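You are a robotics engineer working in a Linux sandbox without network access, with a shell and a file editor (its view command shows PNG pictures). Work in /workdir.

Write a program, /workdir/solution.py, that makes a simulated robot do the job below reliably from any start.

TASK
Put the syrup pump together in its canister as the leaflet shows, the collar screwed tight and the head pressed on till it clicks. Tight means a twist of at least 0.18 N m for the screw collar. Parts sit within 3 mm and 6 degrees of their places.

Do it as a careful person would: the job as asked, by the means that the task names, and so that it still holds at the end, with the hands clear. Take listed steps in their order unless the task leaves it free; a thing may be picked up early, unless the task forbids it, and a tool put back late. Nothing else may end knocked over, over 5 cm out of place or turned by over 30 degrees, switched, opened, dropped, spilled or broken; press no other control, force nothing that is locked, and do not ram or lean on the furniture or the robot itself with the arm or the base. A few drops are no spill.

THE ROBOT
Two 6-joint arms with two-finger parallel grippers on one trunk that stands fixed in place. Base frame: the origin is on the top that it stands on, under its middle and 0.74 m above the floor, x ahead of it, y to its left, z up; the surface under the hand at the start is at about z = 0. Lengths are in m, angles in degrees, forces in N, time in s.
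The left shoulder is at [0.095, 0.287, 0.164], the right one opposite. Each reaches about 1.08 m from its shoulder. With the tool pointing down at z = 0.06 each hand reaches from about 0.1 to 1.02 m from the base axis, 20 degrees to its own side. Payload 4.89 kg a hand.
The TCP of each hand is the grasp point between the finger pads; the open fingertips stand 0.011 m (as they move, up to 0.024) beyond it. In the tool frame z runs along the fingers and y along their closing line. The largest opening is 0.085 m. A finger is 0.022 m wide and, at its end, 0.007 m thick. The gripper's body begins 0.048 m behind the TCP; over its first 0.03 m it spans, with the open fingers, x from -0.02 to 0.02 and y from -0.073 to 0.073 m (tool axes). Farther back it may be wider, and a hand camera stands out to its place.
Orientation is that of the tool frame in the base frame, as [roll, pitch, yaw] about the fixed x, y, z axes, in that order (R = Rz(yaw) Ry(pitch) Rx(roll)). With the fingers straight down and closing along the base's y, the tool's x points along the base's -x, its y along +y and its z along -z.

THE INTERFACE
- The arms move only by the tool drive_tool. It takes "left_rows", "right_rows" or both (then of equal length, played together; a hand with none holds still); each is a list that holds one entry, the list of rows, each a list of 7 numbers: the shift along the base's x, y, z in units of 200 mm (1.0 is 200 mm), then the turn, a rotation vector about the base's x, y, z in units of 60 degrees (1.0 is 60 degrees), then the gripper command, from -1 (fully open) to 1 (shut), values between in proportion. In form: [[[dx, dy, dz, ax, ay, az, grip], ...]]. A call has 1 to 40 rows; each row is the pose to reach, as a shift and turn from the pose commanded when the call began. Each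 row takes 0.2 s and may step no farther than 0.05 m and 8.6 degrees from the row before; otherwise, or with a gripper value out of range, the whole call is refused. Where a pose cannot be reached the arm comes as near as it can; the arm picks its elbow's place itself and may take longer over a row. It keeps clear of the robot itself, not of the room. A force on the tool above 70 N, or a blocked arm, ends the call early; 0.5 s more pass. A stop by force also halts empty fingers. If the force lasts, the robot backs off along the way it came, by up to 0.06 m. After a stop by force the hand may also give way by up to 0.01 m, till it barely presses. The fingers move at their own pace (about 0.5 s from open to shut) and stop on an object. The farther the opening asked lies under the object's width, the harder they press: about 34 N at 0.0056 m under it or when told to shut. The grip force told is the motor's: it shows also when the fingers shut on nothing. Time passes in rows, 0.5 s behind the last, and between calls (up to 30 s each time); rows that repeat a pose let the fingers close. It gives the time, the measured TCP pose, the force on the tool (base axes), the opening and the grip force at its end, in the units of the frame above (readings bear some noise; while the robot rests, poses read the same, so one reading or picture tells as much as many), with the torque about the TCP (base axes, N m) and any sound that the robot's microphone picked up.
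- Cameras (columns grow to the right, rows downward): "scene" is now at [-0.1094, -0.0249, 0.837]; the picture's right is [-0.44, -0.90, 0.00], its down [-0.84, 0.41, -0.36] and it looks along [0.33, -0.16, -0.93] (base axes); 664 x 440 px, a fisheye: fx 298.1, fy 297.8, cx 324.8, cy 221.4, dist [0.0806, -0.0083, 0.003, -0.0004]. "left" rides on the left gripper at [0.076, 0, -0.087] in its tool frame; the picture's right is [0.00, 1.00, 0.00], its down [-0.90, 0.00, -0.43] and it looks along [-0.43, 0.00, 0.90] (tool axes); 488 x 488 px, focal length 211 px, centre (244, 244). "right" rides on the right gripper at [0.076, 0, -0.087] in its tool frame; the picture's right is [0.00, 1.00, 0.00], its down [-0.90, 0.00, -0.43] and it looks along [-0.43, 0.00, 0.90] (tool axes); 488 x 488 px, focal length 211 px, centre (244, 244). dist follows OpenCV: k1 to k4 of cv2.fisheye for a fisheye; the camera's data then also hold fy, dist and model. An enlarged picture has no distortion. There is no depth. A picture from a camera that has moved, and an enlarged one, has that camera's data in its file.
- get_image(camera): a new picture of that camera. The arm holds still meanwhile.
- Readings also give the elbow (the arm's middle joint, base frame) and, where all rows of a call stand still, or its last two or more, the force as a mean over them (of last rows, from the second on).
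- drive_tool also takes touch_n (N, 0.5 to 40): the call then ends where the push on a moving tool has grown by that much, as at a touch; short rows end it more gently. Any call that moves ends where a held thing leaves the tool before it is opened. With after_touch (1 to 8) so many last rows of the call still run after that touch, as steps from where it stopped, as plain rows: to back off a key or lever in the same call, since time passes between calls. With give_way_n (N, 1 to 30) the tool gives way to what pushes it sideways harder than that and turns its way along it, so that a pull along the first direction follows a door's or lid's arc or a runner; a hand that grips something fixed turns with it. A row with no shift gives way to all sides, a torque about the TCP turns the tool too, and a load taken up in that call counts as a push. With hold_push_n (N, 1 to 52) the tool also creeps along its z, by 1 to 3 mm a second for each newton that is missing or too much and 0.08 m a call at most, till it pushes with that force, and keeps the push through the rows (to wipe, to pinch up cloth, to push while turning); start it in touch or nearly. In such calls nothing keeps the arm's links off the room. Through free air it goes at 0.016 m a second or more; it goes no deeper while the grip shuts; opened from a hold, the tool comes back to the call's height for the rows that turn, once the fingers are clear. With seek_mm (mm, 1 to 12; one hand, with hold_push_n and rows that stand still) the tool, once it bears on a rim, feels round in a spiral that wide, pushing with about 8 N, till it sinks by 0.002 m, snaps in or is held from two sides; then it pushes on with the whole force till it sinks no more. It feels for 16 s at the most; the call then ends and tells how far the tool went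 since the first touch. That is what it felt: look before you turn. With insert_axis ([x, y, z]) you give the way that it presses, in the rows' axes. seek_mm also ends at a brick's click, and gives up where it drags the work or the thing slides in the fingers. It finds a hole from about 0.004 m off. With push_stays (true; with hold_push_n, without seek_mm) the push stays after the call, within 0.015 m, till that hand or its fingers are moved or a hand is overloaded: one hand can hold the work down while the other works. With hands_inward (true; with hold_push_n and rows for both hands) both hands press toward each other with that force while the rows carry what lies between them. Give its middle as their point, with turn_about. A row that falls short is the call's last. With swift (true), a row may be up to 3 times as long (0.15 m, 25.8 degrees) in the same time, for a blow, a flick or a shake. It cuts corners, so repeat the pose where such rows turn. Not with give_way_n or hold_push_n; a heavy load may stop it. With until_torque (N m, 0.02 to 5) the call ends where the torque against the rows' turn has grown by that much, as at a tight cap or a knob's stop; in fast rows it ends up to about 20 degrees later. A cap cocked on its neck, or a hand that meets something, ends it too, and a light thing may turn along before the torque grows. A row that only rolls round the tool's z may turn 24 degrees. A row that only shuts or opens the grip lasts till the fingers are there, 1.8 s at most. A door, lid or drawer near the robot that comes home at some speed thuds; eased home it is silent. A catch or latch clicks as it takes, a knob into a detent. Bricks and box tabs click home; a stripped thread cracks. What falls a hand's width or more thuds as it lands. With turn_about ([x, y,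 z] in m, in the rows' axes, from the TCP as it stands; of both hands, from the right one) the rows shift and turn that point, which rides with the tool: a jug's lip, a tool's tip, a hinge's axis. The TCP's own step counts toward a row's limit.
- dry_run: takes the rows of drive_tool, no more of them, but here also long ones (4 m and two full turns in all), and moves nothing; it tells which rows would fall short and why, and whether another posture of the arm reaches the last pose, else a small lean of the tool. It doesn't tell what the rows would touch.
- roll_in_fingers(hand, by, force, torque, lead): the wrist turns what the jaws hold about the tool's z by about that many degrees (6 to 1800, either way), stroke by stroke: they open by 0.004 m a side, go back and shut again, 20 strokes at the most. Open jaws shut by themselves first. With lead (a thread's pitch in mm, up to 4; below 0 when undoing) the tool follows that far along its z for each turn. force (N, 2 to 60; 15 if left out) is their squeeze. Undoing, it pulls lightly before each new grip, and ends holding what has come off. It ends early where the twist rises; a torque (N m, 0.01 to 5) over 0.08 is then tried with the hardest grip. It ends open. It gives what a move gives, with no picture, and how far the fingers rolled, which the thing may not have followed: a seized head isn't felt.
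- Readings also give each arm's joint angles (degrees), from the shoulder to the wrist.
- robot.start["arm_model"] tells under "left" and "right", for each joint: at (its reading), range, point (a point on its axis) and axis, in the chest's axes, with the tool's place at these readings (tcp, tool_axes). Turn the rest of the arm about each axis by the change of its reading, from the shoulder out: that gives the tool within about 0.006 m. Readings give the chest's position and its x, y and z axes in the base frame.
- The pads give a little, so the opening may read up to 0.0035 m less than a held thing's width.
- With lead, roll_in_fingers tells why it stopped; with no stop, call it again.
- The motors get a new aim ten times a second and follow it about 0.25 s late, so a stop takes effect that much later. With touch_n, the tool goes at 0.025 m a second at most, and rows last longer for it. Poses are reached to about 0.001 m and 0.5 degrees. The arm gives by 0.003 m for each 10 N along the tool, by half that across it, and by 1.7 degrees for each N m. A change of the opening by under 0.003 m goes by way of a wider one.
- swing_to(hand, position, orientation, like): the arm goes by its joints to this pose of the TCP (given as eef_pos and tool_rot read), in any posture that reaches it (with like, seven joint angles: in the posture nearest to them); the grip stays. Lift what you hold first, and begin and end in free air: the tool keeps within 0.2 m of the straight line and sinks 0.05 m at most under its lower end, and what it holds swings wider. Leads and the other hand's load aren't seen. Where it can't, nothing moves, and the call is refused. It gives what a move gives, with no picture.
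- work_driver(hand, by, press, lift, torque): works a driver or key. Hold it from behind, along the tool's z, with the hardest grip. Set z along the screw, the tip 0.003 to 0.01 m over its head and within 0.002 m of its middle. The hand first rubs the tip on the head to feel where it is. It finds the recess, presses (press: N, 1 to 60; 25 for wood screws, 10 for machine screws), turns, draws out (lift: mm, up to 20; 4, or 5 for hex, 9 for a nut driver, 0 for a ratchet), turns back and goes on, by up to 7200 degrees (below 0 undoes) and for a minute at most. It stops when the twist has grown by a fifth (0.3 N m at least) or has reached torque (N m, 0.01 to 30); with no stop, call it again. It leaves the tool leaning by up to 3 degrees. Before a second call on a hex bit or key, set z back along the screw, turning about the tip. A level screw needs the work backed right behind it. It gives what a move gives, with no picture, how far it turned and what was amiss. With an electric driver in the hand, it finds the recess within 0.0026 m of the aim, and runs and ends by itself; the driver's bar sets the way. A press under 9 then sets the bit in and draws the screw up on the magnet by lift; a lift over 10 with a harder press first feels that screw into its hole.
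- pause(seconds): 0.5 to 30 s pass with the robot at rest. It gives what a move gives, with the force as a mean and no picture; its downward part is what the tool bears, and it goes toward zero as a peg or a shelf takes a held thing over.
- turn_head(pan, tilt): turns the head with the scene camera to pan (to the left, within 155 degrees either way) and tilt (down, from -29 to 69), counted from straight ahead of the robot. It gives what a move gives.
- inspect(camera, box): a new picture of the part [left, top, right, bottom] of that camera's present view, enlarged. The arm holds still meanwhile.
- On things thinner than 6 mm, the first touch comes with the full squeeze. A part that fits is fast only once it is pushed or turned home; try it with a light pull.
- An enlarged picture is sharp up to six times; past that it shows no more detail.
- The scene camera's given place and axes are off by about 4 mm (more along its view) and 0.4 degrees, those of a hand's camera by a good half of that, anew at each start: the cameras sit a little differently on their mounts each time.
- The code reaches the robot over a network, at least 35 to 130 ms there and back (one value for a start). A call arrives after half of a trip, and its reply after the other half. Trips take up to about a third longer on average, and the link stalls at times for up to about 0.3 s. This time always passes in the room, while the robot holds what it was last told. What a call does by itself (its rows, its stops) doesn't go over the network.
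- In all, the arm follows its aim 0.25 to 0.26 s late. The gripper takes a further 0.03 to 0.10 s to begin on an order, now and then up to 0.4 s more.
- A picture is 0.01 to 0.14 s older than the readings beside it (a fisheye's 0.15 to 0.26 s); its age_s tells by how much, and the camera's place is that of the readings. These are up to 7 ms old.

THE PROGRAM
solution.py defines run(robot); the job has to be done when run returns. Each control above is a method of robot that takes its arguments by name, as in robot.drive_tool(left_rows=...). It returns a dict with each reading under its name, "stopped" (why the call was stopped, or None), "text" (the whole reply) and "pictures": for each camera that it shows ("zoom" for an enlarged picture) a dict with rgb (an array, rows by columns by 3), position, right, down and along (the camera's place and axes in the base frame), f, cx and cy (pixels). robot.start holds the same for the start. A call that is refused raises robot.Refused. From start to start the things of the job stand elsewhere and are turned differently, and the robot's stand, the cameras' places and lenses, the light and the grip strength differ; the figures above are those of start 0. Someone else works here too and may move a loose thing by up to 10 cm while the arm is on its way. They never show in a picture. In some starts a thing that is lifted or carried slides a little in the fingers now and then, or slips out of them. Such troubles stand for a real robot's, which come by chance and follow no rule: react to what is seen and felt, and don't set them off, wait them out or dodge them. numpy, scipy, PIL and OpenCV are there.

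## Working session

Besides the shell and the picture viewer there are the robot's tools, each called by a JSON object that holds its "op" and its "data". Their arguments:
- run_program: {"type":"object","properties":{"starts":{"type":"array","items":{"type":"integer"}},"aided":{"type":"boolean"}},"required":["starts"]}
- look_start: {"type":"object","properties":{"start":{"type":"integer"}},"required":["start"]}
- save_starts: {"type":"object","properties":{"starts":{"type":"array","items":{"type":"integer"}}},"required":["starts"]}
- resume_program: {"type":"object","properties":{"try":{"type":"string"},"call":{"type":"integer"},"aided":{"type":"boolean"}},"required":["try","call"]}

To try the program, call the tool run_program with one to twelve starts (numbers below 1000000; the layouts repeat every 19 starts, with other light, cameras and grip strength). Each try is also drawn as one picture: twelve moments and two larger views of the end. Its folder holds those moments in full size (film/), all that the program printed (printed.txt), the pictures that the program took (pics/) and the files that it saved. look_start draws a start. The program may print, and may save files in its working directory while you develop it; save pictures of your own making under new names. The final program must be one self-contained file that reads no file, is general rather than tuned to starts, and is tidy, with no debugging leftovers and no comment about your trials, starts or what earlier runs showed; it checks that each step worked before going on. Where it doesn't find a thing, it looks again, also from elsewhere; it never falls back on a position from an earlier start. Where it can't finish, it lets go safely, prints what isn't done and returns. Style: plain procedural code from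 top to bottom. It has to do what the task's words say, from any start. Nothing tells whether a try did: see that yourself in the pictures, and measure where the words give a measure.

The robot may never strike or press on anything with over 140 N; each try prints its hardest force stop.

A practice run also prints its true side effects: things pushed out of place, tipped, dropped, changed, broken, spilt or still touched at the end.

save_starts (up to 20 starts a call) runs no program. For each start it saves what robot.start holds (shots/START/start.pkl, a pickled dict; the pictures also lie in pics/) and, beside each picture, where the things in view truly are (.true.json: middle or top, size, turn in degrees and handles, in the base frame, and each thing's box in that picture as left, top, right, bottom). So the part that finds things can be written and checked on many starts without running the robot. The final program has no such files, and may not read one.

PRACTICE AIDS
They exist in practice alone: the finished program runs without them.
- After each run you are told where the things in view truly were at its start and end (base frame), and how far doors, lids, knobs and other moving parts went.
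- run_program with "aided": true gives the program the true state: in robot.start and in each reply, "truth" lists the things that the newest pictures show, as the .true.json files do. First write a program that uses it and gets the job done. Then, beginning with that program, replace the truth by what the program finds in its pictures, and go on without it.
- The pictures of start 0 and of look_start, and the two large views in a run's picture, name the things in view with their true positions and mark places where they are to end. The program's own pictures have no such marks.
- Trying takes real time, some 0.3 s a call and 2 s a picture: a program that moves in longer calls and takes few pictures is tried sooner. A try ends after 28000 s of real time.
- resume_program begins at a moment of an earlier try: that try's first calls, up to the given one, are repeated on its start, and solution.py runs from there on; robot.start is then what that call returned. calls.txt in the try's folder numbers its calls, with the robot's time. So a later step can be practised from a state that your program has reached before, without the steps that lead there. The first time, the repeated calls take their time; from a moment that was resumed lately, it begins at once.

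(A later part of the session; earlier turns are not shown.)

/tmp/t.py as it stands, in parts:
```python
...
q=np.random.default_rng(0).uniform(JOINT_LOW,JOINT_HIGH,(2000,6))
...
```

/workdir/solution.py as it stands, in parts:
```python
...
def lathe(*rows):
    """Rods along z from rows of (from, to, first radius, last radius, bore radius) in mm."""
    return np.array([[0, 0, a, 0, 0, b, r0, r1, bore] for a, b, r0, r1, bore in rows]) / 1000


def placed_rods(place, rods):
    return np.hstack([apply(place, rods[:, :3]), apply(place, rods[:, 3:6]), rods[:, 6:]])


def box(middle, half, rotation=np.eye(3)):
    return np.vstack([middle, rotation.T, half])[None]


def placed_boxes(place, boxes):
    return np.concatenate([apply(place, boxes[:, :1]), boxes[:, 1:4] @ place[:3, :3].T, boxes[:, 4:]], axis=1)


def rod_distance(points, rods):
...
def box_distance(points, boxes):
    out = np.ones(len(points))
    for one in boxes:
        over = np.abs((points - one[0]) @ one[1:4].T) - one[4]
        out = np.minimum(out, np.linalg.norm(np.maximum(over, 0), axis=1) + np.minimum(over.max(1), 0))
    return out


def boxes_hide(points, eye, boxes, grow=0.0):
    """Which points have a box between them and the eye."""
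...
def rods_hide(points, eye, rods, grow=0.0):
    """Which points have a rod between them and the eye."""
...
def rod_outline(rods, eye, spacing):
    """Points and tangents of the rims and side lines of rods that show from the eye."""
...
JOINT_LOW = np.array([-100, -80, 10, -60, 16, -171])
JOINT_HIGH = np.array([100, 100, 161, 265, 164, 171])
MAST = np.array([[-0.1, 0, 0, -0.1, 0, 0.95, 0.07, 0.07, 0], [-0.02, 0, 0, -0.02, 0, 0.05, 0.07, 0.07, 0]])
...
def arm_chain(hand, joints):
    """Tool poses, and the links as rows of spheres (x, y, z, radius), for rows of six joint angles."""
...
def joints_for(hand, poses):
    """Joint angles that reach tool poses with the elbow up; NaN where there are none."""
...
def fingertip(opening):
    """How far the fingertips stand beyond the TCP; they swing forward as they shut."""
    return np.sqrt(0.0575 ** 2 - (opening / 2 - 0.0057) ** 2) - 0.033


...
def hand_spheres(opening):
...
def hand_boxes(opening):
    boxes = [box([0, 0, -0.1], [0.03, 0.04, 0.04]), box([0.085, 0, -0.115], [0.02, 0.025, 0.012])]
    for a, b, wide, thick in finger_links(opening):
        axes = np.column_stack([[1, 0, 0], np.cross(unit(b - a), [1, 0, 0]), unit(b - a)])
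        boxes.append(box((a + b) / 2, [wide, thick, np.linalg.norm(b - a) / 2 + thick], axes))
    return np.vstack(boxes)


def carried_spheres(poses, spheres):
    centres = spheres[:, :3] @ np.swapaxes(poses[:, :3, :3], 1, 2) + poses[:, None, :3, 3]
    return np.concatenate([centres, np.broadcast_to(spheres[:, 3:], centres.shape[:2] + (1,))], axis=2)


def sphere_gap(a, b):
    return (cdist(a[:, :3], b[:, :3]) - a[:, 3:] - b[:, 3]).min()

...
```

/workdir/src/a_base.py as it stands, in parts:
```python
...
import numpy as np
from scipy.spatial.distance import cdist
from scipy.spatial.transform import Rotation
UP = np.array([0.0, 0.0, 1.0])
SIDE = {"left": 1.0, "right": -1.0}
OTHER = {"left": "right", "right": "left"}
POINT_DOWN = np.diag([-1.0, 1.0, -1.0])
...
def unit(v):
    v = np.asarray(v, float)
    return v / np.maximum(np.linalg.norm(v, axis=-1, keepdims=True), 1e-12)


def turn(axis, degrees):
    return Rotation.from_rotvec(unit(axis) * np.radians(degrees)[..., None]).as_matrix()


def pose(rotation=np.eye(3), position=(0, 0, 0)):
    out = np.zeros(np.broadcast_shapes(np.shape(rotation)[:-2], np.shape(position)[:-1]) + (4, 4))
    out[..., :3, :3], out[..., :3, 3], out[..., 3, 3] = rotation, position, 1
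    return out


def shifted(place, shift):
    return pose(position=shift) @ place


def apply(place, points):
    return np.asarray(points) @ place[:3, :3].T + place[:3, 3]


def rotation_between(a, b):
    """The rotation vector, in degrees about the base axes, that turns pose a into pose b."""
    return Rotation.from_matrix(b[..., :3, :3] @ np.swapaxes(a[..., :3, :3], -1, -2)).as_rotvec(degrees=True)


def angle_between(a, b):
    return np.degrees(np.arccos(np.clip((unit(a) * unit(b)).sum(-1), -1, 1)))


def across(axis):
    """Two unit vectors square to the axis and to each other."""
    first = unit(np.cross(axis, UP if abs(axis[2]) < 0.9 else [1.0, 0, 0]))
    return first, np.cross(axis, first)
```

View /workdir/pics/m.png

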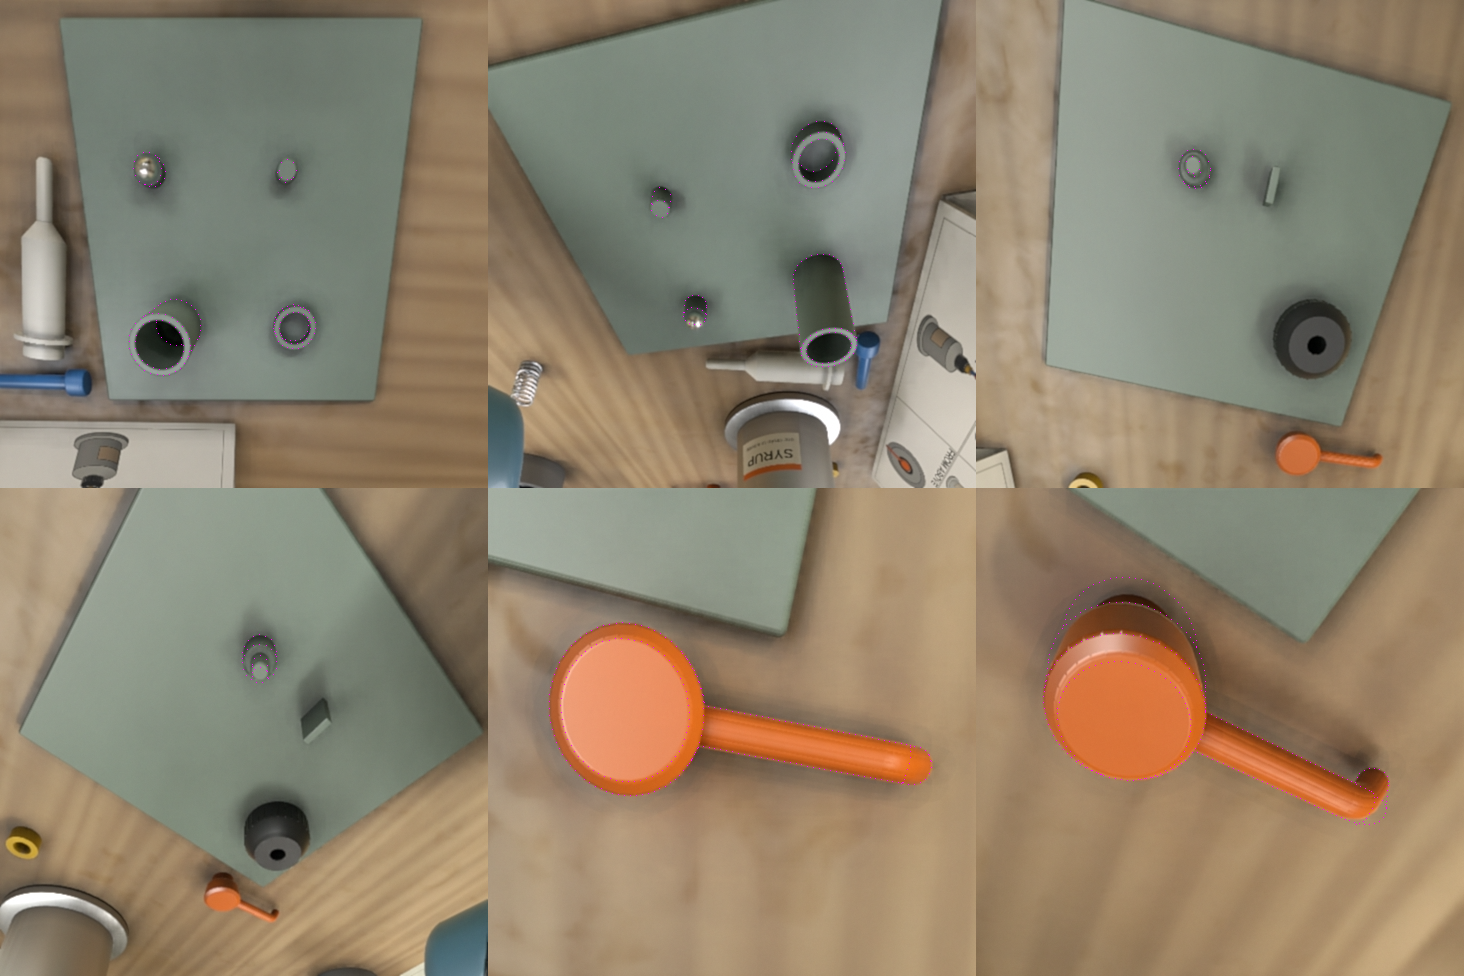

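```bash
cd /workdir; cat > src/c_shapes.py <<'EOF'


# ---------------------------------------------------------------- the things of the job
# Each stands on its own origin with z up. The canister's label and the head's spout face along x.

NO_RODS, NO_BOXES = np.zeros((0, 9)), np.zeros((0, 5, 3))
BALL_RADIUS, BOARD_TOP = 0.007, 0.008


def post(x, y, top, radius, bore=0):
    return np.array([[x, y, 1000 * BOARD_TOP, x, y, top, radius, radius, bore]]) / 1000


RODS = {
    "canister": lathe((0, 12, 69, 69, 0), (12, 112, 55, 55, 0), (112, 127, 55, 21, 0), (127, 143, 21, 21, 16.6)),
    "barrel": lathe((0, 38, 5, 5, 0), (38, 52, 5, 14.5, 0), (52, 115, 14.5, 14.5, 0), (115, 118, 20.3, 20.3, 0),
                    (118, 130, 14.5, 14.5, 11.6)),
    "ball": lathe((0, 4, 3, 7, 0), (4, 10, 7, 7, 0), (10, 14, 7, 3, 0)),
    "spring": lathe((0, 42, 10, 10, 8)),
    "plunger": lathe((0, 2, 9, 11, 0), (2, 14, 11, 11, 0), (14, 74, 6, 6, 0), (74, 76, 6, 4.5, 0)),
    "collar": lathe((0, 17.5, 27.5, 27.5, 0), (17.5, 33, 27.5, 19.1, 6.8)),
    "ring": lathe((0, 14, 13.1, 13.1, 7.6)),
    "head": np.vstack([lathe((0, 12, 11, 11, 0), (12, 25, 16, 18, 0), (25, 29, 18, 14.7, 0)),
                       np.array([[15, 0, 20, 68, 0, 18, 4.4, 4.4, 0], [69, 0, 17, 72, 0, 5, 4.4, 4.4, 0]]) / 1000]),
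    "tube board": np.vstack([post(60, -50, 83, 19, 15), post(60, 40, 20, 15, 11.6), post(-40, 30, 22, 5.5),
                             post(-40, -60, 22, 9)]),
    "pin board": np.vstack([post(30, -40, 20, 10), post(30, -40, 34, 5)]),
    "leaflet": NO_RODS,
}
PLATE = box([0, 0, BOARD_TOP / 2], [0.12, 0.11, BOARD_TOP / 2])
BOXES = {
    "tube board": PLATE,
    "pin board": np.vstack([PLATE, box([-0.021, -0.04, 0.019], [0.003, 0.01, 0.011])]),
    "leaflet": np.vstack([box([0, 0, 0.133], [0.162, 0.21, 0.003], turn([0, 1, 0], -55)),
                          box([0.03, 0, 0.09], [0.11, 0.21, 0.045], turn([0, 1, 0], -55))]),
}


def height_of(name):
    return RODS[name][:, [2, 5]].max()


def middle_of(name, place):
    return apply(place, [0, 0, height_of(name) / 2])


def solids(places, but=()):
    """The rods and boxes of the things at these places."""
    names = [name for name in places if name not in but]
    return (np.vstack([MAST] + [placed_rods(places[name], RODS[name]) for name in names]),
            np.vstack([NO_BOXES] + [placed_boxes(places[name], BOXES[name]) for name in names if name in BOXES]))


def load_spheres(name, place):
    spheres = []
    for rod in placed_rods(place, RODS[name]):
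        count = int(np.linalg.norm(rod[3:6] - rod[:3]) / 0.012) + 1
        spheres += [[*(rod[:3] + (rod[3:6] - rod[:3]) * (k + 0.5) / count), max(rod[6:8])] for k in range(count)]
    return np.array(spheres)
EOF
cat > src/e_move.py <<'EOF'


# ---------------------------------------------------------------- moving

FULL_OPENING = 0.085
JOINT_WEIGHT = np.array([1.5, 1.5, 1.2, 0.8, 0.8, 0.5])


def call(cell, control, **arguments):
    reply = getattr(cell.robot, control)(**arguments)
    cell.readings.update(reply)
    return reply


def tool_pose(cell, hand):
    rotation = Rotation.from_euler("xyz", cell.readings[hand + "_tool_rot"], degrees=True).as_matrix()
    return pose(rotation, cell.readings[hand + "_eef_pos"])


def joints_now(cell, hand):
    return np.delete(cell.readings[hand + "_joint angles"], 2)


def opening_now(cell, hand):
    return round(cell.readings[hand + "_width"], 3)


def hand_and_load(cell, hand):
    spheres = hand_spheres(opening_now(cell, hand))
    return np.vstack([spheres, load_spheres(*cell.held[hand])]) if hand in cell.held else spheres


def body_spheres(hand, joints, at_hand):
    poses, links = arm_chain(hand, joints)
    return np.concatenate(links + [carried_spheres(poses, at_hand)], axis=1)[0]


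def room_gap(cell, spheres, but=()):
    """The least gap to the table, the things on it and whatever lies behind the leaflet, for each row of spheres."""
    rods, boxes = solids(cell.places, but)
    points = spheres[..., :3].reshape(-1, 3)
    gaps = np.min([rod_distance(points, rods), box_distance(points, boxes), points[:, 2], cell.far - points[:, 0]], axis=0)
    return (gaps.reshape(spheres.shape[:2]) - spheres[..., 3]).min(1)


def arm_gap(cell, hand, joints, at_hand, other=None):
    """The least gap of the arm's links to the room, and of the arm and its hand to the rest of the robot."""
    if np.isnan(joints).any():
        return -1.0
    poses, links = arm_chain(hand, joints)
    ends = carried_spheres(poses, at_hand)
    gap = room_gap(cell, np.concatenate(links[2:], axis=1)).min()
    for k, end in enumerate(ends):
        trunk, forearm = np.vstack([link[k] for link in links[:3]]), links[4][k]
        wrist = np.vstack([link[k] for link in links[5:]])
        gap = min(gap, sphere_gap(np.vstack([wrist, end]), trunk), sphere_gap(end, forearm))
        if other is not None:
            gap = min(gap, sphere_gap(np.vstack([trunk, links[3][k], forearm, wrist, end]), other))
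    return gap


def other_arm(cell, hand):
    return body_spheres(OTHER[hand], joints_now(cell, OTHER[hand]), hand_and_load(cell, OTHER[hand]))


def free_gap(cell, hand, joints, at_hand, other):
    gap = arm_gap(cell, hand, joints, at_hand, other)
    return gap if gap < 0 else min(gap, room_gap(cell, carried_spheres(arm_chain(hand, joints)[0], at_hand)).min())


def find_route(cell, hand, goal):
    """Joint waypoints to the goal through free air: the shortest way in a small, lazily checked road map."""
    at_hand, other = hand_and_load(cell, hand), other_arm(cell, hand)
    ends = np.array([joints_now(cell, hand), goal])
    random = np.random.default_rng(0)
    raised = [joints_for(hand, shifted(arm_chain(hand, ends)[0], lift * UP)) for lift in (0.05, 0.12, 0.22)]
    between = ends[0] + random.uniform(0, 1, (70, 1)) * (ends[1] - ends[0])
    between += random.normal([0, -10, -15, -25, 0, 0], [20, 15, 20, 25, 20, 30], between.shape)
    nodes = np.vstack([ends, *raised, np.clip(between, JOINT_LOW, JOINT_HIGH)])
    gaps = np.array([free_gap(cell, hand, node, at_hand, other) for node in nodes])
    keep = (gaps > 0.02) | (np.arange(len(nodes)) < 2)
    nodes, gaps = nodes[keep], gaps[keep]
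    cost, checked = cdist(nodes * JOINT_WEIGHT, nodes * JOINT_WEIGHT) + 15, set()
    for _ in range(250):
        lengths, before = dijkstra(cost, indices=1, return_predecessors=True)
        if np.isinf(lengths[0]):
            break
        route = [0]
        while route[-1] != 1:
            route.append(before[route[-1]])
        for a, b in sorted(set(zip(route, route[1:])) - checked):
            steps = np.linspace(nodes[a], nodes[b], int(np.linalg.norm((nodes[b] - nodes[a]) * JOINT_WEIGHT) / 3) + 2)
            same_posture = np.abs(joints_for(hand, arm_chain(hand, steps)[0]) - steps)[1:].max() < 1
            if not same_posture or free_gap(cell, hand, steps, at_hand, other) < min(0.022, gaps[a], gaps[b]) - 0.002:
                cost[a, b] = cost[b, a] = np.inf
                break
            checked.add((a, b))
        else:
            return nodes[route]
    raise RuntimeError(f"no free way for the {hand} arm")


def drive(cell, hand, poses, **options):
    """One call of drive_tool through these poses; the grip stays as last asked."""
    start, poses = tool_pose(cell, hand), np.reshape(poses, (-1, 4, 4))
    rows = np.column_stack([(poses[:, :3, 3] - start[:3, 3]) / 0.2, rotation_between(start, poses) / 60,
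                            np.full(len(poses), 1 - 2 * cell.asked[hand] / FULL_OPENING)])
    return call(cell, "drive_tool", **{hand + "_rows": [rows.tolist()]}, **options)


def set_opening(cell, hand, opening):
    cell.asked[hand] = float(np.clip(opening, 0, FULL_OPENING))
    drive(cell, hand, tool_pose(cell, hand))
    return cell.readings[hand + "_width"]


def eased(count):
    """Shares of a way in about this many steps, with a gentle start and end."""
    steps = np.concatenate([[0.3, 0.7], np.ones(max(int(np.ceil(count)) - 2, 0)), [0.7, 0.3]])
    return np.cumsum(steps) / steps.sum()


def straight_poses(start, goal, shares):
    turns = Rotation.from_rotvec(np.outer(shares, rotation_between(start, goal)), degrees=True).as_matrix()
    return pose(turns @ start[:3, :3], start[:3, 3] + np.outer(shares, goal[:3, 3] - start[:3, 3]))


def glide(cell, hand, goal, step=0.02, **options):
    start = tool_pose(cell, hand)
    count = max(np.linalg.norm(goal[:3, 3] - start[:3, 3]) / step, np.linalg.norm(rotation_between(start, goal)) / 5)
    return drive(cell, hand, straight_poses(start, goal, eased(min(count, 38))), **options)


def settle(cell, hand, goal, point=(0, 0, 0), within=0.0004):
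    """Nudge the tool until this point of its frame is where the goal puts it."""
    for _ in range(6):
        now = tool_pose(cell, hand)
        error = apply(goal, point) - apply(now, point)
        if np.linalg.norm(error * [1, 1, 0.5]) < within:
            break
        drive(cell, hand, shifted(now, 0.8 * error))


def travel(cell, hand, goal):
    """Go to a tool pose by a planned way."""
    joints = joints_for(hand, goal)[0]
    if np.isnan(joints).any():
        raise RuntimeError(f"a pose is out of the {hand} arm's reach")
    route = find_route(cell, hand, joints)
    fine = np.vstack([np.linspace(a, b, 60) for a, b in zip(route, route[1:])])
    poses = arm_chain(hand, fine)[0]
    rows = np.max([np.linalg.norm(np.diff(poses[:, :3, 3], axis=0), axis=1) / 0.035,
                   np.linalg.norm(rotation_between(poses[:-1], poses[1:]), axis=1) / 6,
                   np.abs(np.diff(fine, axis=0)).max(1) / 8], axis=0)
    rows = np.concatenate([[0], np.cumsum(rows)])
    at = eased(rows[-1]) * rows[-1]
    poses = arm_chain(hand, np.column_stack([np.interp(at, rows, column) for column in fine.T]))[0]
    for part in np.array_split(poses, -(-len(poses) // 24)):
        stopped = drive(cell, hand, part)["stopped"]
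        if stopped:
            raise RuntimeError(f"the {hand} arm was stopped on its way: {stopped}")
EOF
sed -i 's/^from scipy.spatial.distance import cdist/from scipy.sparse.csgraph import dijkstra\nfrom scipy.spatial.distance import cdist/' src/a_base.py
rm src/e_see.py; cat > src/f_see.py <<'EOF'


# ---------------------------------------------------------------- pictures

def camera_pose(picture):
    axes = Rotation.from_matrix(np.column_stack([picture["right"], picture["down"], picture["along"]]))
    return pose(axes.as_matrix(), picture["position"])


def make_view(cell, camera, picture):
    """A picture with its corrected camera pose and what of the robot may stand in it."""
    rods, boxes = [], []
    for hand in SIDE:
        rods += [[*link[0, 0, :3], *link[0, -1], link[0, 0, 3], 0] for link in arm_chain(hand, joints_now(cell, hand))[1]]
        own = hand_boxes(opening_now(cell, hand))
        boxes.append(placed_boxes(tool_pose(cell, hand), np.delete(own, 2, axis=0) if hand == camera else own))
    rods = np.array(rods)
    caps = unit(rods[:, 3:6] - rods[:, :3]) * rods[:, 6:7] * 0.8
    rods[:, :6] += np.hstack([-caps, caps])
    given = camera_pose(picture)
    return {"camera": camera, "given": given, "eye": given @ cell.mount_error[camera], "f": picture["f"],
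            "centre": np.array([picture["cx"], picture["cy"]]) - 0.5, "rgb": picture["rgb"].astype(np.float32),
            "robot": (rods, np.vstack(boxes))}


def eye_pose(cell, hand, tool):
    return tool @ cell.mount[hand] @ cell.mount_error[hand]


def look(cell, hand, point, size):
    """An enlarged picture of that hand's camera, about this wide at the point."""
    lens = cell.robot.start["pictures"][hand]
    local = apply(np.linalg.inv(eye_pose(cell, hand, tool_pose(cell, hand))), point)
    depth, full = max(local[2], 0.02), min(lens["rgb"].shape[:2])
    side = int(np.clip(lens["f"] * size * np.linalg.norm(local) / depth ** 2, full / 6 + 1, full))
    corner = np.clip([lens["cx"], lens["cy"]] + lens["f"] * local[:2] / depth - side / 2, 0, full - side).astype(int)
    reply = call(cell, "inspect", camera=hand, box=[*corner.tolist(), *(corner + side).tolist()])
    return make_view(cell, hand, reply["pictures"]["zoom"])


def project(view, points):
    local = (np.asarray(points) - view["eye"][:3, 3]) @ view["eye"][:3, :3]
    return view["centre"] + view["f"] * local[..., :2] / np.maximum(local[..., 2:], 1e-6)


def sample(image, pixels):
    flat = np.clip(pixels, -9999, 9999).reshape(len(pixels), -1, 2).astype(np.float32)
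    out = cv2.remap(image, flat, None, cv2.INTER_LINEAR, borderMode=cv2.BORDER_REPLICATE)
    return out.reshape(pixels.shape[:-1] + image.shape[2:])


def shows(view, points, others, grow=0.001):
    """Which points lie in the picture with neither the robot nor the other solids before them."""
    pixels, eye = project(view, points), view["eye"][:3, 3]
    shown = ((pixels > 3) & (pixels < np.array(view["rgb"].shape[1::-1]) - 4)).all(-1)
    for (rods, boxes), margin in ((view["robot"], grow), (others, -0.001)):
        shown[shown] = ~(rods_hide(points[shown], eye, rods, margin) | boxes_hide(points[shown], eye, boxes, margin))
    return shown


def pixel_size(view, point):
    return max((point - view["eye"][:3, 3]) @ view["eye"][:3, 2], 0.02) / view["f"]


def vantages(cell, hand, point, distances, leans):
    """Reachable tool poses whose camera looks at the point along the tool's z, nearest first, with their joints."""
    grid = np.meshgrid(distances, leans, np.arange(0, 360, 20), np.arange(0, 360, 30), indexing="ij")
    distance, lean, bearing, roll = [values.ravel() for values in grid]
    rotation = turn(UP, bearing) @ turn([0, 1, 0], lean) @ turn(UP, roll) @ POINT_DOWN
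    poses = pose(rotation, point - distance[:, None] * rotation[:, :, 2] - rotation @ cell.mount[hand][:3, 3])
    joints = joints_for(hand, poses)
    cost = np.linalg.norm((joints - joints_now(cell, hand)) * JOINT_WEIGHT, axis=1)
    cost += 1500 * np.abs(distance - distances[0]) + 3 * np.abs(lean - leans[0])
    order = np.argsort(cost)[:np.isfinite(cost).sum()]
    return poses[order], joints[order]


def go_to_see(cell, hand, points, distances, leans, but=(), suits=None, other=None):
    """Bring a hand's camera to where it has a free sight of the points."""
    points = np.atleast_2d(points)
    rods, boxes = solids(cell.places, but)
    at_hand = hand_and_load(cell, hand)
    other = other_arm(cell, hand) if other is None else np.vstack([other, other_arm(cell, hand)])
    for least in (1.0, 0.7, 0.3):
        for goal, joints in zip(*vantages(cell, hand, points.mean(0), distances, leans)):
            eye = eye_pose(cell, hand, goal)[:3, 3]
            if suits and not suits(eye):
                continue
            seen = 1 - np.mean(rods_hide(points, eye, rods) | boxes_hide(points, eye, boxes))
            if seen >= least and free_gap(cell, hand, joints, at_hand, other) > 0.025:
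                travel(cell, hand, goal)
                return
    raise RuntimeError(f"the {hand} hand finds no place to look from")
EOF
cat > src/g_fit.py <<'EOF'


# ---------------------------------------------------------------- fitting a thing's outline to pictures

def outline(name, place, eye, spacing):
    """Points and tangents of the edges that a thing shows to the eye."""
    if name == "ball":
        middle = middle_of(name, place)
        return rod_outline(np.array([[*middle, *(middle + 1e-5 * unit(eye - middle)), BALL_RADIUS, 0, 0]]), eye, spacing)
    if name not in BOXES:
        return rod_outline(placed_rods(place, RODS[name]), eye, spacing)
    middle, x, y, z, half = placed_boxes(place, BOXES[name])[0]
    corners = [middle + i * half[0] * x + j * half[1] * y + half[2] * z for i, j in ((1, 1), (-1, 1), (-1, -1), (1, -1))]
    sides = [np.linspace(a, b, int(np.linalg.norm(b - a) / spacing / 2)) for a, b in zip(corners, np.roll(corners, 1, 0))]
    edges = [(side, np.tile(unit(side[-1] - side[0]), (len(side), 1))) for side in sides]
    if len(RODS[name]):
        edges.append(rod_outline(placed_rods(place, RODS[name]), eye, spacing))
    return np.vstack([edge[0] for edge in edges]), np.vstack([edge[1] for edge in edges])


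def edge_image(view, blur):
    """Brightness and hue, weighted so that a change of material counts for more than a shadow."""
    key = ("edges", round(blur, 1))
    if key not in view:
        r, g, b = np.moveaxis(cv2.GaussianBlur(view["rgb"], (0, 0), key[1]), 2, 0)
        bright = (r + g + b) / 3
        view[key] = np.dstack([13 * np.sqrt(bright + 10), 200 * (r - g) / (bright + 40), 200 * (g - b) / (bright + 40)])
    return view[key]


def find_edges(view, points, normals, reach):
    """How far along each normal the picture's edge lies, and how strong it is."""
    offsets = np.linspace(-1.5 * reach, 1.5 * reach, 31)
    image = edge_image(view, max(0.7, 0.08 * reach / pixel_size(view, points.mean(0))))
    colours = sample(image, project(view, points[:, None] + offsets[:, None] * normals[:, None]))
    slope = np.linalg.norm(colours[:, 4:] - colours[:, :-4], axis=-1)
    offsets = offsets[2:-2]
    peaks = (slope[:, 1:-1] >= slope[:, :-2]) & (slope[:, 1:-1] > slope[:, 2:])
    worth = peaks * slope[:, 1:-1] ** 0.7 * np.exp(-0.5 * (offsets[1:-1] / reach) ** 2)
    rows, best = np.arange(len(points)), worth.argmax(1) + 1
    before, top, after = slope[rows, best - 1], slope[rows, best], slope[rows, best + 1]
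    between = np.clip(0.5 * (before - after) / (before - 2 * top + after - 1e-9), -0.5, 0.5)
    return offsets[best] + between * (offsets[1] - offsets[0]), top * peaks.any(1)


def edge_matches(name, place, view, others, reach):
    """Rows of (point, normal, offset, trust, tolerance) for the thing's outline in one view."""
    eye = view["eye"][:3, 3]
    pixel = pixel_size(view, place[:3, 3] if name in BOXES else middle_of(name, place))
    points, tangents = outline(name, place, eye, np.clip(5 * pixel, 0.0008, 0.003))
    shown = shows(view, points, others, 0.001 + 0.3 * reach)
    if shown.sum() < 5:
        return np.zeros((0, 9))
    points, reach = points[shown], max(reach, 4 * pixel)
    normals = unit(np.cross(tangents[shown], points - eye))
    offsets, strength = find_edges(view, points, normals, reach)
    return np.column_stack([points, normals, offsets, np.clip(strength / 12, 0, 1) ** 2, np.full(len(points), reach / 4)])


def solve_robustly(slopes, matches, stiffness, pull):
    """The step that best explains the edge offsets, wrong edges weighed down, held back by springs."""
    offsets, trust, tolerance = matches[:, 6:].T
    weights = trust / tolerance ** 2 / (1 + (offsets / tolerance / 3) ** 2)
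    for _ in range(7):
        normal = slopes.T @ (slopes * weights[:, None]) / 10 + np.diag(stiffness)
        step = np.linalg.solve(normal, slopes.T @ (weights * offsets) / 10 + stiffness * pull)
        weights = trust / tolerance ** 2 / (1 + ((offsets - slopes @ step) / tolerance) ** 2) ** 2
    return step


def moved(place, step, about):
    rotation = Rotation.from_rotvec(step[3:]).as_matrix()
    return pose(rotation, about - rotation @ about + step[:3]) @ place


def agreement(matches):
    """The share of an outline that lies on edges of the pictures."""
    offsets, trust, tolerance = matches[:, 6:].T
    return (np.sqrt(trust) * np.exp(-0.5 * (offsets / tolerance) ** 2)).sum() / (len(matches) + 10)


def fit(name, guess, views, others, reaches, freedom):
    """Move a thing from the guess until its outline meets the pictures' edges; gives its place and the agreement.

    freedom is how far it may well be off: m along the base's axes, then degrees about them."""
    place, stiffness = guess, 1 / np.concatenate([freedom[:3], np.radians(freedom[3:])]) ** 2
    pivot = np.zeros(3) if name in BOXES else middle_of(name, np.eye(4))
    for reach in reaches:
        matches = np.vstack([edge_matches(name, place, view, others, reach) for view in views])
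        about = apply(place, pivot)
        slopes = np.hstack([matches[:, 3:6], np.cross(matches[:, :3] - about, matches[:, 3:6])])
        pull = np.concatenate([apply(guess, pivot) - about, np.radians(rotation_between(place, guess))])
        place = moved(place, solve_robustly(slopes, matches, stiffness, pull), about)
    return place, agreement(np.vstack([edge_matches(name, place, view, others, 0.0012) for view in views]))
EOF
cat > src/dev_tools.py <<'EOF'


import pickle, time as _time
np.set_printoptions(precision=2, suppress=True, linewidth=170)
DEV = {"views": [], "n": 0}
def dev_draw(view, items):
    im = view["rgb"].astype(np.uint8).copy()
    for name, place in items:
        P, _ = outline(name, place, view["eye"][:3, 3], 3 * pixel_size(view, place[:3, 3]))
        P = P[shows(view, P, (MAST, NO_BOXES))]
        for u in project(view, P):
            im[int(u[1] + .5), int(u[0] + .5)] = (255, 0, 255) if name != "head" else (0, 255, 255)
    return im
def dev_sheet(ims, cols, fn, size=None):
    if size: ims = [cv2.resize(i, (size, size * i.shape[0] // i.shape[1]), interpolation=cv2.INTER_AREA) for i in ims]
    h = max(i.shape[0] for i in ims); w = max(i.shape[1] for i in ims)
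    M = np.zeros((h * ((len(ims) + cols - 1) // cols), w * cols, 3), np.uint8)
    for i, im in enumerate(ims): M[i // cols * h:i // cols * h + im.shape[0], i % cols * w:i % cols * w + im.shape[1]] = im
    cv2.imwrite(fn, M[..., ::-1])
def dev_pack(view):
    v = {k: x for k, x in view.items() if k in ("camera", "given", "eye", "f", "centre", "robot", "tag")}
    v["png"] = cv2.imencode(".png", view["rgb"].astype(np.uint8))[1]
    return v
def dev_unpack(v):
    v = dict(v); v["rgb"] = cv2.imdecode(v.pop("png"), 1).astype(np.float32); return v
def dev_pose(p): return f"pos {p[:3, 3] * 1000} z {np.degrees(p[:3, 2])}"
def along(axis, p):
    u, v = across(unit(axis)); return pose(np.stack([u, v, unit(axis)], 1), p)
EOF
cat > src/dev_phys.py <<'EOF'

def dev_cell(robot):
    cell = SimpleNamespace(robot=robot, readings=dict(robot.start), held={}, asked={h: FULL_OPENING for h in SIDE}, far=0.76)
    cell.mount = {h: np.linalg.inv(tool_pose(cell, h)) @ camera_pose(robot.get_image(camera=h)["pictures"][h]) for h in SIDE}
    if "left" not in robot.start["pictures"] or "right" not in robot.start["pictures"]:
        robot.start["pictures"] = {h: robot.get_image(camera=h)["pictures"][h] for h in SIDE}
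    st = lambda t, r: pose(Rotation.from_rotvec(r, degrees=True).as_matrix(), np.array(t) / 1000)
    cell.mount_error = {"left": st([2.92, .55, 4.81], [-.18, .08, -.25]), "right": st([-4.56, .91, -.83], [.26, 0, .17])}
    cell.places = {"canister": pose(turn(UP, 105), [.3718, .0495, 0]), "barrel": along([56.45, -8.78, 4.43], [.3098, .1895, .010]),
        "plunger": along([.5, -57, -5], [.4617, .197, .012]), "ring": pose(position=[.4315, -.0703, 0]), "collar": pose(position=[.2475, -.198, .008]),
        "head": pose(turn(UP, 171), [.253, -.110, 0]), "spring": pose(position=[.131, .205, 0]), "ball": pose(position=[.3175, .2602, .02]),
        "tube board": pose(position=[.358, .32, 0]), "pin board": pose(turn(UP, -12), [.308, -.259, 0]), "leaflet": pose(turn(UP, -1), [.592, .103, 0])}
    return cell
LOOSE = [.005, .005, .005, 8, 8, 8]
def keep(tag, v): v["tag"] = tag; DEV["views"].append(dev_pack(v)); return v
def say(cell, hand, what, r=None):
    R = cell.readings
    extra = [l for l in (r["text"].split("\n") if r else []) if not l.startswith(("left", "right", "chest", "head pan", "time"))]
    print(f"{R['time']:.0f} {what}: pos {np.array(R[hand + '_eef_pos']) * 1000} F {R[hand + '_force']} T {R[hand + '_ft_torque']} w {R[hand + '_width']} gf {R[hand + '_gripper_force']}", extra or "")
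def truth(cell, *names):
    r = cell.robot.get_image(camera="scene")
    print("   truth", [(t["name"], t["centre"], t["yaw"], t["tilt"]) for t in r.get("truth", []) if any(n in t["name"] for n in names)])
def grip_in_part(h, depth, width, theta, phi):
    R = turn(UP, phi) @ turn([0, 1, 0], theta) @ POINT_DOWN
    return pose(R, h * UP - (fingertip(width) - depth) * R[..., 2])
def dev_pick(cell, hand, name, h, depth, width, thetas, seat, refit=True, phis=range(0, 360, 10), squeeze=0):
    best = None; op = round(width + 0.012, 3)
    P = cell.places[name]
    if refit:
        go_to_see(cell, hand, middle_of(name, P), [0.2, 0.25, 0.3], [20, 10, 30], but=[name]); v1 = keep(name, look(cell, hand, middle_of(name, P), height_of(name) * 1.2 + (.13 if name == "head" else .04)))
        e1 = v1["eye"][:3, 3] - P[:3, 3]
        go_to_see(cell, hand, middle_of(name, P), [0.2, 0.25, 0.3], [35, 25, 45, 10], but=[name], suits=lambda e: angle_between(e - P[:3, 3], e1) > 35); v2 = keep(name, look(cell, hand, middle_of(name, P), height_of(name) * 1.2 + (.13 if name == "head" else .04)))
        Q, a = fit(name, P, [v1, v2], solids(cell.places, [name]), [.003, .002, .001, .001], LOOSE if name != "spring" else [.002, .002, .0003, .1, .1, .1]); print(name, "fit", dev_pose(Q), round(a, 2)); P = cell.places[name] = Q if name != "ball" else pose(position=middle_of(name, Q) - .007 * UP)
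    for th in thetas:
        for ph in phis:
            G = grip_in_part(h, depth, width, th, ph); T = P @ G
            if T[2, 2] > -0.5: continue
            way = T @ pose(position=np.outer([0, .02, .04, .06], -UP)); q = joints_for(hand, way)
            if arm_gap(cell, hand, q, hand_spheres(op), other_arm(cell, hand)) < 0.01: continue
            g = room_gap(cell, carried_spheres(way, hand_spheres(op)), [name]).min()
            sc = min(g, 0.006) * 1000 - abs(abs(th) - abs(thetas[0])) / 20 - abs(T[2, 1]) * 10 - np.linalg.norm((q[0] - joints_now(cell, hand)) * JOINT_WEIGHT) / 200
            if best is None or sc > best[0]:
                if dev_yaw(cell, hand, np.linalg.inv(G), seat, op, name) is not None: best = (sc, g, th, ph, T)
    print("pick", name, best[:4]); T = best[4]
    set_opening(cell, hand, op); travel(cell, hand, T @ pose(position=-0.06 * UP)); glide(cell, hand, T @ pose(position=-0.025 * UP)); settle(cell, hand, T @ pose(position=-0.025 * UP))
    say(cell, hand, "down", glide(cell, hand, T, touch_n=6)); settle(cell, hand, T)
    set_opening(cell, hand, squeeze); say(cell, hand, "shut")
    cell.held[hand] = (name, np.linalg.inv(tool_pose(cell, hand)) @ cell.places.pop(name))
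    say(cell, hand, "lift", glide(cell, hand, shifted(T, 0.07 * UP)))
def dev_yaw(cell, hand, inhand, seat, op, name):
    best = None
    for yaw in range(0, 360, 10) if name != "head" else [0]:
        T = cell.places["canister"] @ pose(turn(UP, yaw), seat * UP) @ np.linalg.inv(inhand)
        way = pose(position=np.outer([0, .05, .1], UP)) @ T; q = joints_for(hand, way)
        g = arm_gap(cell, hand, q, hand_spheres(op))
        if g < 0.01: continue
        g = min(g, room_gap(cell, carried_spheres(way, hand_spheres(op)), ["canister", "barrel", "plunger", "collar", "ring"]).min())
        sc = min(g, .04) * 1000 - abs(q[0, 4] - 90) / 10 - abs(q[0, 5]) / 50
        if g > .01 and (best is None or sc > best[0]): best = (sc, yaw)
    return best and best[1]
def dev_hover(cell, hand, seat, top, target, lean=65):
    name, inhand = cell.held[hand]; o = OTHER[hand]; C = cell.places["canister"]
    yaw = dev_yaw(cell, hand, inhand, seat, opening_now(cell, hand), name)
    P = C @ pose(turn(UP, yaw), (top + 0.03) * UP); T = P @ np.linalg.inv(inhand)
    travel(cell, hand, T)
    sw = np.vstack([body_spheres(hand, joints_for(hand, shifted(T, -d * UP)), hand_spheres(0.07)) for d in (0, top + .03 - seat)])
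    pt = apply(C, (top + 0.025) * UP); own = eye_pose(cell, hand, T)[:3, 3]; hb = placed_boxes(T, hand_boxes(opening_now(cell, hand)))
    go_to_see(cell, o, pt, [0.2, 0.24], [lean, lean - 10, lean - 20], but=list(RODS)[:8], other=sw, suits=lambda e: angle_between(e - pt, own - pt) > 50 and abs(unit(e - pt) @ T[:3, 1]) < 0.75)
    P = tool_pose(cell, hand) @ inhand; sz = height_of(name) * 1.2 + (.13 if name == "head" else .04)
    vs = [keep("held " + name, look(cell, h, middle_of(name, P), sz)) for h in (hand, o)]
    Q, a = fit(name, P, vs, solids(cell.places), [.003, .002, .001, .001], LOOSE); print("held", name, dev_pose(P), "->", dev_pose(Q), round(a, 2))
    if name == "ball": Q = pose(P[:3, :3], middle_of(name, Q) - .007 * P[:3, 2])
    if name != "spring": cell.held[hand] = (name, np.linalg.inv(tool_pose(cell, hand)) @ Q)
    ws = [keep("under " + name, look(cell, h, apply(C, (top - .01) * UP), 0.08)) for h in (hand, o)]
    B, a = fit(target, cell.places[target], ws, solids({**cell.places, name: Q}, [target, "ball", "spring"]), [.004, .003, .002, .001, .001], LOOSE); print("target", target, dev_pose(B), round(a, 2))
    dev_sheet([dev_draw(v, [(name, Q)]) for v in vs] + [dev_draw(v, [(target, B)]) for v in ws], 4, f"hover_{name}.png")
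    tip = apply(B, height_of(target) * UP)
    Tn = tool_pose(cell, hand); Pn = Tn @ cell.held[hand][1]
    R = Rotation.align_vectors([UP], [Pn[:3, 2]])[0].as_matrix() @ Pn[:3, :3]
    return (lambda z, xy=tip[:2]: pose(R, [*xy, z]) @ np.linalg.inv(cell.held[hand][1])), tip
def dev_release(cell, hand, seat, extra=0.012):
    name, _ = cell.held.pop(hand); cell.asked[hand] = opening_now(cell, hand) + extra
    say(cell, hand, "open", drive(cell, hand, tool_pose(cell, hand)))
    T = tool_pose(cell, hand); glide(cell, hand, shifted(T @ pose(position=-0.05 * UP), 0.02 * UP))
    cell.places[name] = cell.places["canister"] @ pose(position=seat * UP)
    vs = [keep("after " + name, look(cell, h, apply(cell.places["canister"], 0.16 * UP), 0.1)) for h in SIDE]
    print("   truth", [(t["name"], t["centre"], t["yaw"], t["tilt"]) for t in cell.readings.get("truth", []) if "board" not in t["name"] and "leaf" not in t["name"]])
    dev_sheet([dev_draw(v, []) for v in vs], 2, f"after_{name}.png")
def park(cell, hand): travel(cell, hand, pose(POINT_DOWN, [0.42, 0.45 * SIDE[hand], 0.3]))
def peek(cell, hand, tag):
    pt = apply(cell.places["canister"], 0.158 * UP); park(cell, OTHER[hand]); go_to_see(cell, hand, pt, [0.15, 0.17], [0], but=list(RODS)[:8])
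    dev_sheet([dev_draw(keep("peek " + tag, look(cell, hand, pt, 0.04)), [])], 1, f"peek_{tag}.png")
    print("   truth", [(t["name"], t["centre"], t["yaw"], t["tilt"]) for t in cell.readings.get("truth", [])])
def run(robot):
    if "left_eef_pos" not in robot.start: robot.start.update(robot.pause(seconds=0.5))
    cell = dev_cell(robot)
    try: steps(cell)
    finally: pickle.dump(DEV["views"], open("views.pkl", "wb"))
EOF
cat > /tmp/steps.py <<'EOF'
def steps(cell):
    park(cell, "right"); h = "left"
    dev_pick(cell, h, "barrel", 0.095, 0.010, 0.029, [75, -75, 60, -60, 90, -90], 0.065)
    at, tip = dev_hover(cell, h, 0.065, 0.143, "canister")
    glide(cell, h, at(0.11)); settle(cell, h, at(0.11)); say(cell, h, "in", glide(cell, h, at(0.066), touch_n=4))
    dev_release(cell, h, 0.028, 0.022); peek(cell, h, "barrel")
    dev_pick(cell, h, "ball", 0.007, 0.004, 0.014, [0], 0.16)
    at, tip = dev_hover(cell, h, 0.158, 0.158, "barrel")
    glide(cell, h, at(0.165)); settle(cell, h, at(0.165)); say(cell, h, "in", glide(cell, h, at(0.157), touch_n=4))
    dev_release(cell, h, 0.07, 0.008); peek(cell, h, "ball")
    dev_pick(cell, h, "spring", 0.036, 0.006, 0.02, [0, 15, -15, 30, -30, 45, -45], 0.135)
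    at, tip = dev_hover(cell, h, 0.135, 0.158, "barrel")
    glide(cell, h, at(0.162)); settle(cell, h, at(0.162)); say(cell, h, "in", glide(cell, h, at(0.135), touch_n=4))
    dev_release(cell, h, 0.08, 0.008); peek(cell, h, "spring")
    dev_pick(cell, h, "plunger", 0.06, 0.003, 0.012, [75, -75, 60, -60, 90, -90, 45, -45, 30, -30], 0.125)
    at, tip = dev_hover(cell, h, 0.125, 0.158, "barrel")
    glide(cell, h, at(0.162)); settle(cell, h, at(0.162)); say(cell, h, "in", glide(cell, h, at(0.116), touch_n=3))
    dev_release(cell, h, 0.122, 0.012)
EOF
cat src/[a-g]_*.py src/dev_tools.py src/dev_phys.py /tmp/steps.py > solution.py
cat > tools/fake.py <<'EOF'
# kinematic stand-in for the robot, to catch coding errors offline
import pickle,sys,numpy as np
from scipy.spatial.transform import Rotation
class Fake:
    class Refused(Exception): pass
    def __init__(s,M,start):
        s.M=M; s.start=pickle.load(open(f'/workdir/shots/{start}/start.pkl','rb')); s.r={k:v for k,v in s.start.items() if k!='pictures'}; s.pics=s.start['pictures']
        s.mount={h:np.linalg.inv(s.T(h))@M['camera_pose'](s.pics[h]) for h in('left','right')}
    def T(s,h): return s.M['pose'](Rotation.from_euler('xyz',s.r[h+'_tool_rot'],degrees=True).as_matrix(),s.r[h+'_eef_pos'])
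    def drive_tool(s,**k):
        for h in('left','right'):
            if h+'_rows' in k:
                R=np.array(k[h+'_rows'][0]); assert len(R)<=40
                d=np.diff(np.vstack([np.zeros(7),R]),axis=0); assert np.linalg.norm(d[:,:3],axis=1).max()*.2<=.05 and np.linalg.norm(d[:,3:6],axis=1).max()*60<=8.6,d
                T=s.T(h); T[:3,3]+=R[-1,:3]*.2; T[:3,:3]=Rotation.from_rotvec(R[-1,3:6]*60,degrees=True).as_matrix()@T[:3,:3]
                s.r[h+'_eef_pos']=T[:3,3].tolist(); s.r[h+'_tool_rot']=Rotation.from_matrix(T[:3,:3]).as_euler('xyz',degrees=True).tolist()
                s.r[h+'_joint angles']=np.insert(s.M['joints_for'](h,T)[0],2,0).tolist(); s.r[h+'_width']=max((1-R[-1,6])/2*.085,.012); s.r['time']+=len(R)*.2+.6
        return dict(s.r,pictures={})
    def pic(s,h):
        E=s.T(h)@s.mount[h]; return dict(s.pics[h],position=E[:3,3],right=E[:3,0],down=E[:3,1],along=E[:3,2],rgb=np.zeros((488,488,3),np.uint8))
    def get_image(s,camera): return dict(stopped=None,text='',pictures={camera:s.pic(camera) if camera!='scene' else s.pics['scene']})
    def inspect(s,camera,box):
        p=s.pic(camera); z=488/(box[2]-box[0]); return dict(stopped=None,text='',pictures=dict(zoom=dict(p,f=p['f']*z,cx=(244-box[0])*z,cy=(244-box[1])*z)))
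    def __getattr__(s,n): return lambda **k: dict(s.r,pictures={})
if __name__=='__main__':
    import os; M={}; exec(compile(open('/workdir/solution.py').read(),'/workdir/solution.py','exec'),M); os.makedirs('/tmp/fk',exist_ok=True); os.chdir('/tmp/fk'); M['run'](Fake(M,int(sys.argv[1])))
EOF
time python tools/fake.py 0 2>&1 | cut -c1-150 | grep -v "^[0-9]* \(down\|shut\|lift\|open\|in\)" | tail -30
```

```text
/workdir/solution.py:424: UserWarning: Gimbal lock detected. Setting third angle to zero since it is not possible to uniquely determine all angles.
  return call(cell, "drive_tool", **{hand + "_rows": [rows.tolist()]}, **options)
barrel fit pos [309.8 189.5  10. ] z [56.45 -8.78  4.43] 0.0
pick barrel (np.float64(5.666116880607103), np.float64(0.007147942296575489), -75, 90)
held barrel pos [371.8  49.5 173. ] z [-0.   0.  57.3] -> pos [371.8  49.5 173. ] z [-0.  -0.  57.3] 0.0
target canister pos [371.8  49.5   0. ] z [ 0.  -0.  57.3] 0.0
   truth []
   truth []
ball fit pos [317.5 260.2  20. ] z [ 0.  -0.  57.3] 0.0
pick ball (np.float64(5.327724310827748), np.float64(0.005677284441991334), 0, 340)
held ball pos [371.8  49.5 188. ] z [ 0.   0.  57.3] -> pos [371.8  49.5 188. ] z [-0.   0.  57.3] 0.0
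target barrel pos [371.8  49.5  28. ] z [ 0.   0.  57.3] 0.0
   truth []
   truth []
spring fit pos [131. 205.  -0.] z [-0.  -0.  57.3] 0.0
pick spring (np.float64(5.651681898560903), np.float64(0.03076903527800752), 0, 10)
held spring pos [371.8  49.5 188. ] z [-0.  -0.  57.3] -> pos [371.8  49.5 188. ] z [-0.  -0.  57.3] 0.0
target barrel pos [371.8  49.5  28. ] z [ 0.  -0.  57.3] 0.0
   truth []
   truth []
plunger fit pos [461.7 197.   12. ] z [  0.5  -57.07  -5.01] 0.0
pick plunger (np.float64(2.1853738920408725), np.float64(0.0033636973091141827), 90, 270)
held plunger pos [371.8  49.5 188. ] z [ 0.  -0.  57.3] -> pos [371.8  49.5 188. ] z [-0.  -0.  57.3] 0.0
target barrel pos [371.8  49.5  28. ] z [-0.  -0.  57.3] 0.0
   truth []
real	0m8.531s
user	0m10.755s
sys	0m0.301s
```

{"op": "run_program", "data": {"starts": [0], "aided": true}}

```text
start 0: the program ran to its end; ended at 198 s after 159 calls; force stops 0; side effects: none; picture: runs/006_start0/film.png
truly, at the start (base frame, m): syrup canister middle [0.372, 0.05, 0.072], turned -165.0 degrees; pump barrel middle [0.374, 0.18, 0.015], turned 80.0 degrees; steel spring middle [0.131, 0.205, 0.021], turned 9.0 degrees; pump plunger middle [0.462, 0.159, 0.009], turned -178.0 degrees; portion ring middle [0.431, -0.07, 0.007], turned 164.0 degrees; screw collar middle [0.247, -0.198, 0.025], turned 158.0 degrees; pump head middle [0.223, -0.104, 0.015], turned -99.0 degrees; leaflet middle [0.592, 0.103, 0.133], turned -91.0 degrees; parts board middle [0.308, -0.259, 0.017], turned -102.0 degrees; parts board middle [0.358, 0.32, 0.042], turned -90.0 degrees
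truly, at the end (base frame, m): syrup canister middle [0.372, 0.05, 0.072], turned -165.0 degrees; pump barrel middle [0.372, 0.049, 0.093], turned 71.0 degrees; pump plunger middle [0.372, 0.049, 0.172], turned 137.0 degrees; portion ring middle [0.431, -0.07, 0.007], turned 164.0 degrees; screw collar middle [0.247, -0.198, 0.025], turned 158.0 degrees; pump head middle [0.223, -0.104, 0.015], turned -99.0 degrees; leaflet middle [0.592, 0.103, 0.133], turned -91.0 degrees; parts board middle [0.358, 0.32, 0.042], turned -90.0 degrees; parts board middle [0.308, -0.259, 0.017], turned -102.0 degrees
371.22  54.36  25.4 ] z [ 0.6  -1.61 57.27] 0.39
147 in: pos [372.3  50.4 188.9] F [0.1, 0.2, -0.3] T [-0.01, 0.0, -0.01] w 0.02 gf 33.9 
148 open: pos [372.4  50.3 189. ] F [0.2, -0.3, 0.8] T [0.01, -0.02, -0.04] w 0.028 gf 0.1 
   truth [('syrup canister', [0.372, 0.05, 0.072], -165.0, 0), ('pump barrel', [0.373, 0.05, 0.093], 71.0, 0), ('steel spring', [0.373, 0.05, 0.113], -35.0, 0), ('pump plunger', [0.462, 0.159, 0.009], -178.0, 95), ('portion ring', [0.431, -0.07, 0.007], 164.0, 0), ('screw collar', [0.247, -0.198, 0.025], 158.0, 0), ('pump head', [0.223, -0.104, 0.015], -99.0, 0)]
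   truth [('syrup canister', [0.372, 0.05, 0.072], -165.0, 0), ('pump barrel', [0.373, 0.05, 0.093], 71.0, 0), ('valve ball', [0.373, 0.05, 0.085], -126.0, 10), ('steel spring', [0.373, 0.05, 0.113], -35.0, 0), ('pump plunger', [0.462, 0.159, 0.009], -178.0, 95), ('portion ring', [0.431, -0.07, 0.007], 164.0, 0), ('screw collar', [0.247, -0.198, 0.025], 158.0, 0), ('pump head', [0.223, -0.104, 0.015], -99.0, 0), ('leaflet', [0.592, 0.103, 0.133], -91.0, 0), ('parts board', [0.308, -0.259, 0.017], -102.0, 0), ('parts board', [0.358, 0.32, 0.042], -90.0, 0)]
plunger fit pos [461.15 196.55  11.97] z [  0.55 -57.    -5.75] 0.54
pick plunger (np.float64(1.2643178400809196), np.float64(0.002445200247324449), 90, 270)
177 down: pos [461.1 134.3  26.7] F [-1.3, -0.1, -0.3] T [-0.01, -0.03, 0.0] w 0.0242 gf 0.0 
178 shut: pos [461.9 134.4  27.2] F [0.1, 0.0, 0.8] T [0.01, -0.02, 0.01] w 0.0119 gf 33.8 
180 lift: pos [460.7 134.5  97.6] F [0.2, -0.4, 0.2] T [-0.02, 0.01, 0.03] w 0.0119 gf 33.6 
held plunger pos [373.35  47.83 189.03] z [ 0.16  0.04 57.3 ] -> pos [375.16  44.73 188.6 ] z [ 0.49  3.1  57.21] 0.55
target barrel pos [373.8   47.09  28.34] z [ 0.44 -0.25 57.29] 0.54
195 in: pos [381.1  65.3 195.8] F [0.3, -0.4, 3.0] T [-0.09, -0.02, -0.01] w 0.0115 gf 33.9 ["stopped in row 4 (left hand): the force on the tool changed by as much as was asked; the commanded pose now lies on the row's line, as far along as the tool got"]
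196 open: pos [381.1  65.3 195.7] F [-0.4, 0.2, 0.2] T [-0.02, -0.04, -0.02] w 0.0229 gf 0.0 
   truth [('syrup canister', [0.372, 0.05, 0.072], -165.0, 0), ('pump barrel', [0.372, 0.049, 0.093], 71.0, 0), ('steel spring', [0.372, 0.049, 0.113], -35.0, 0), ('pump plunger', [0.372, 0.049, 0.172], 137.0, 0), ('portion ring', [0.431, -0.07, 0.007], 164.0, 0), ('screw collar', [0.247, -0.198, 0.025], 158.0, 0), ('pump head', [0.223, -0.104, 0.015], -99.0, 0)]
```

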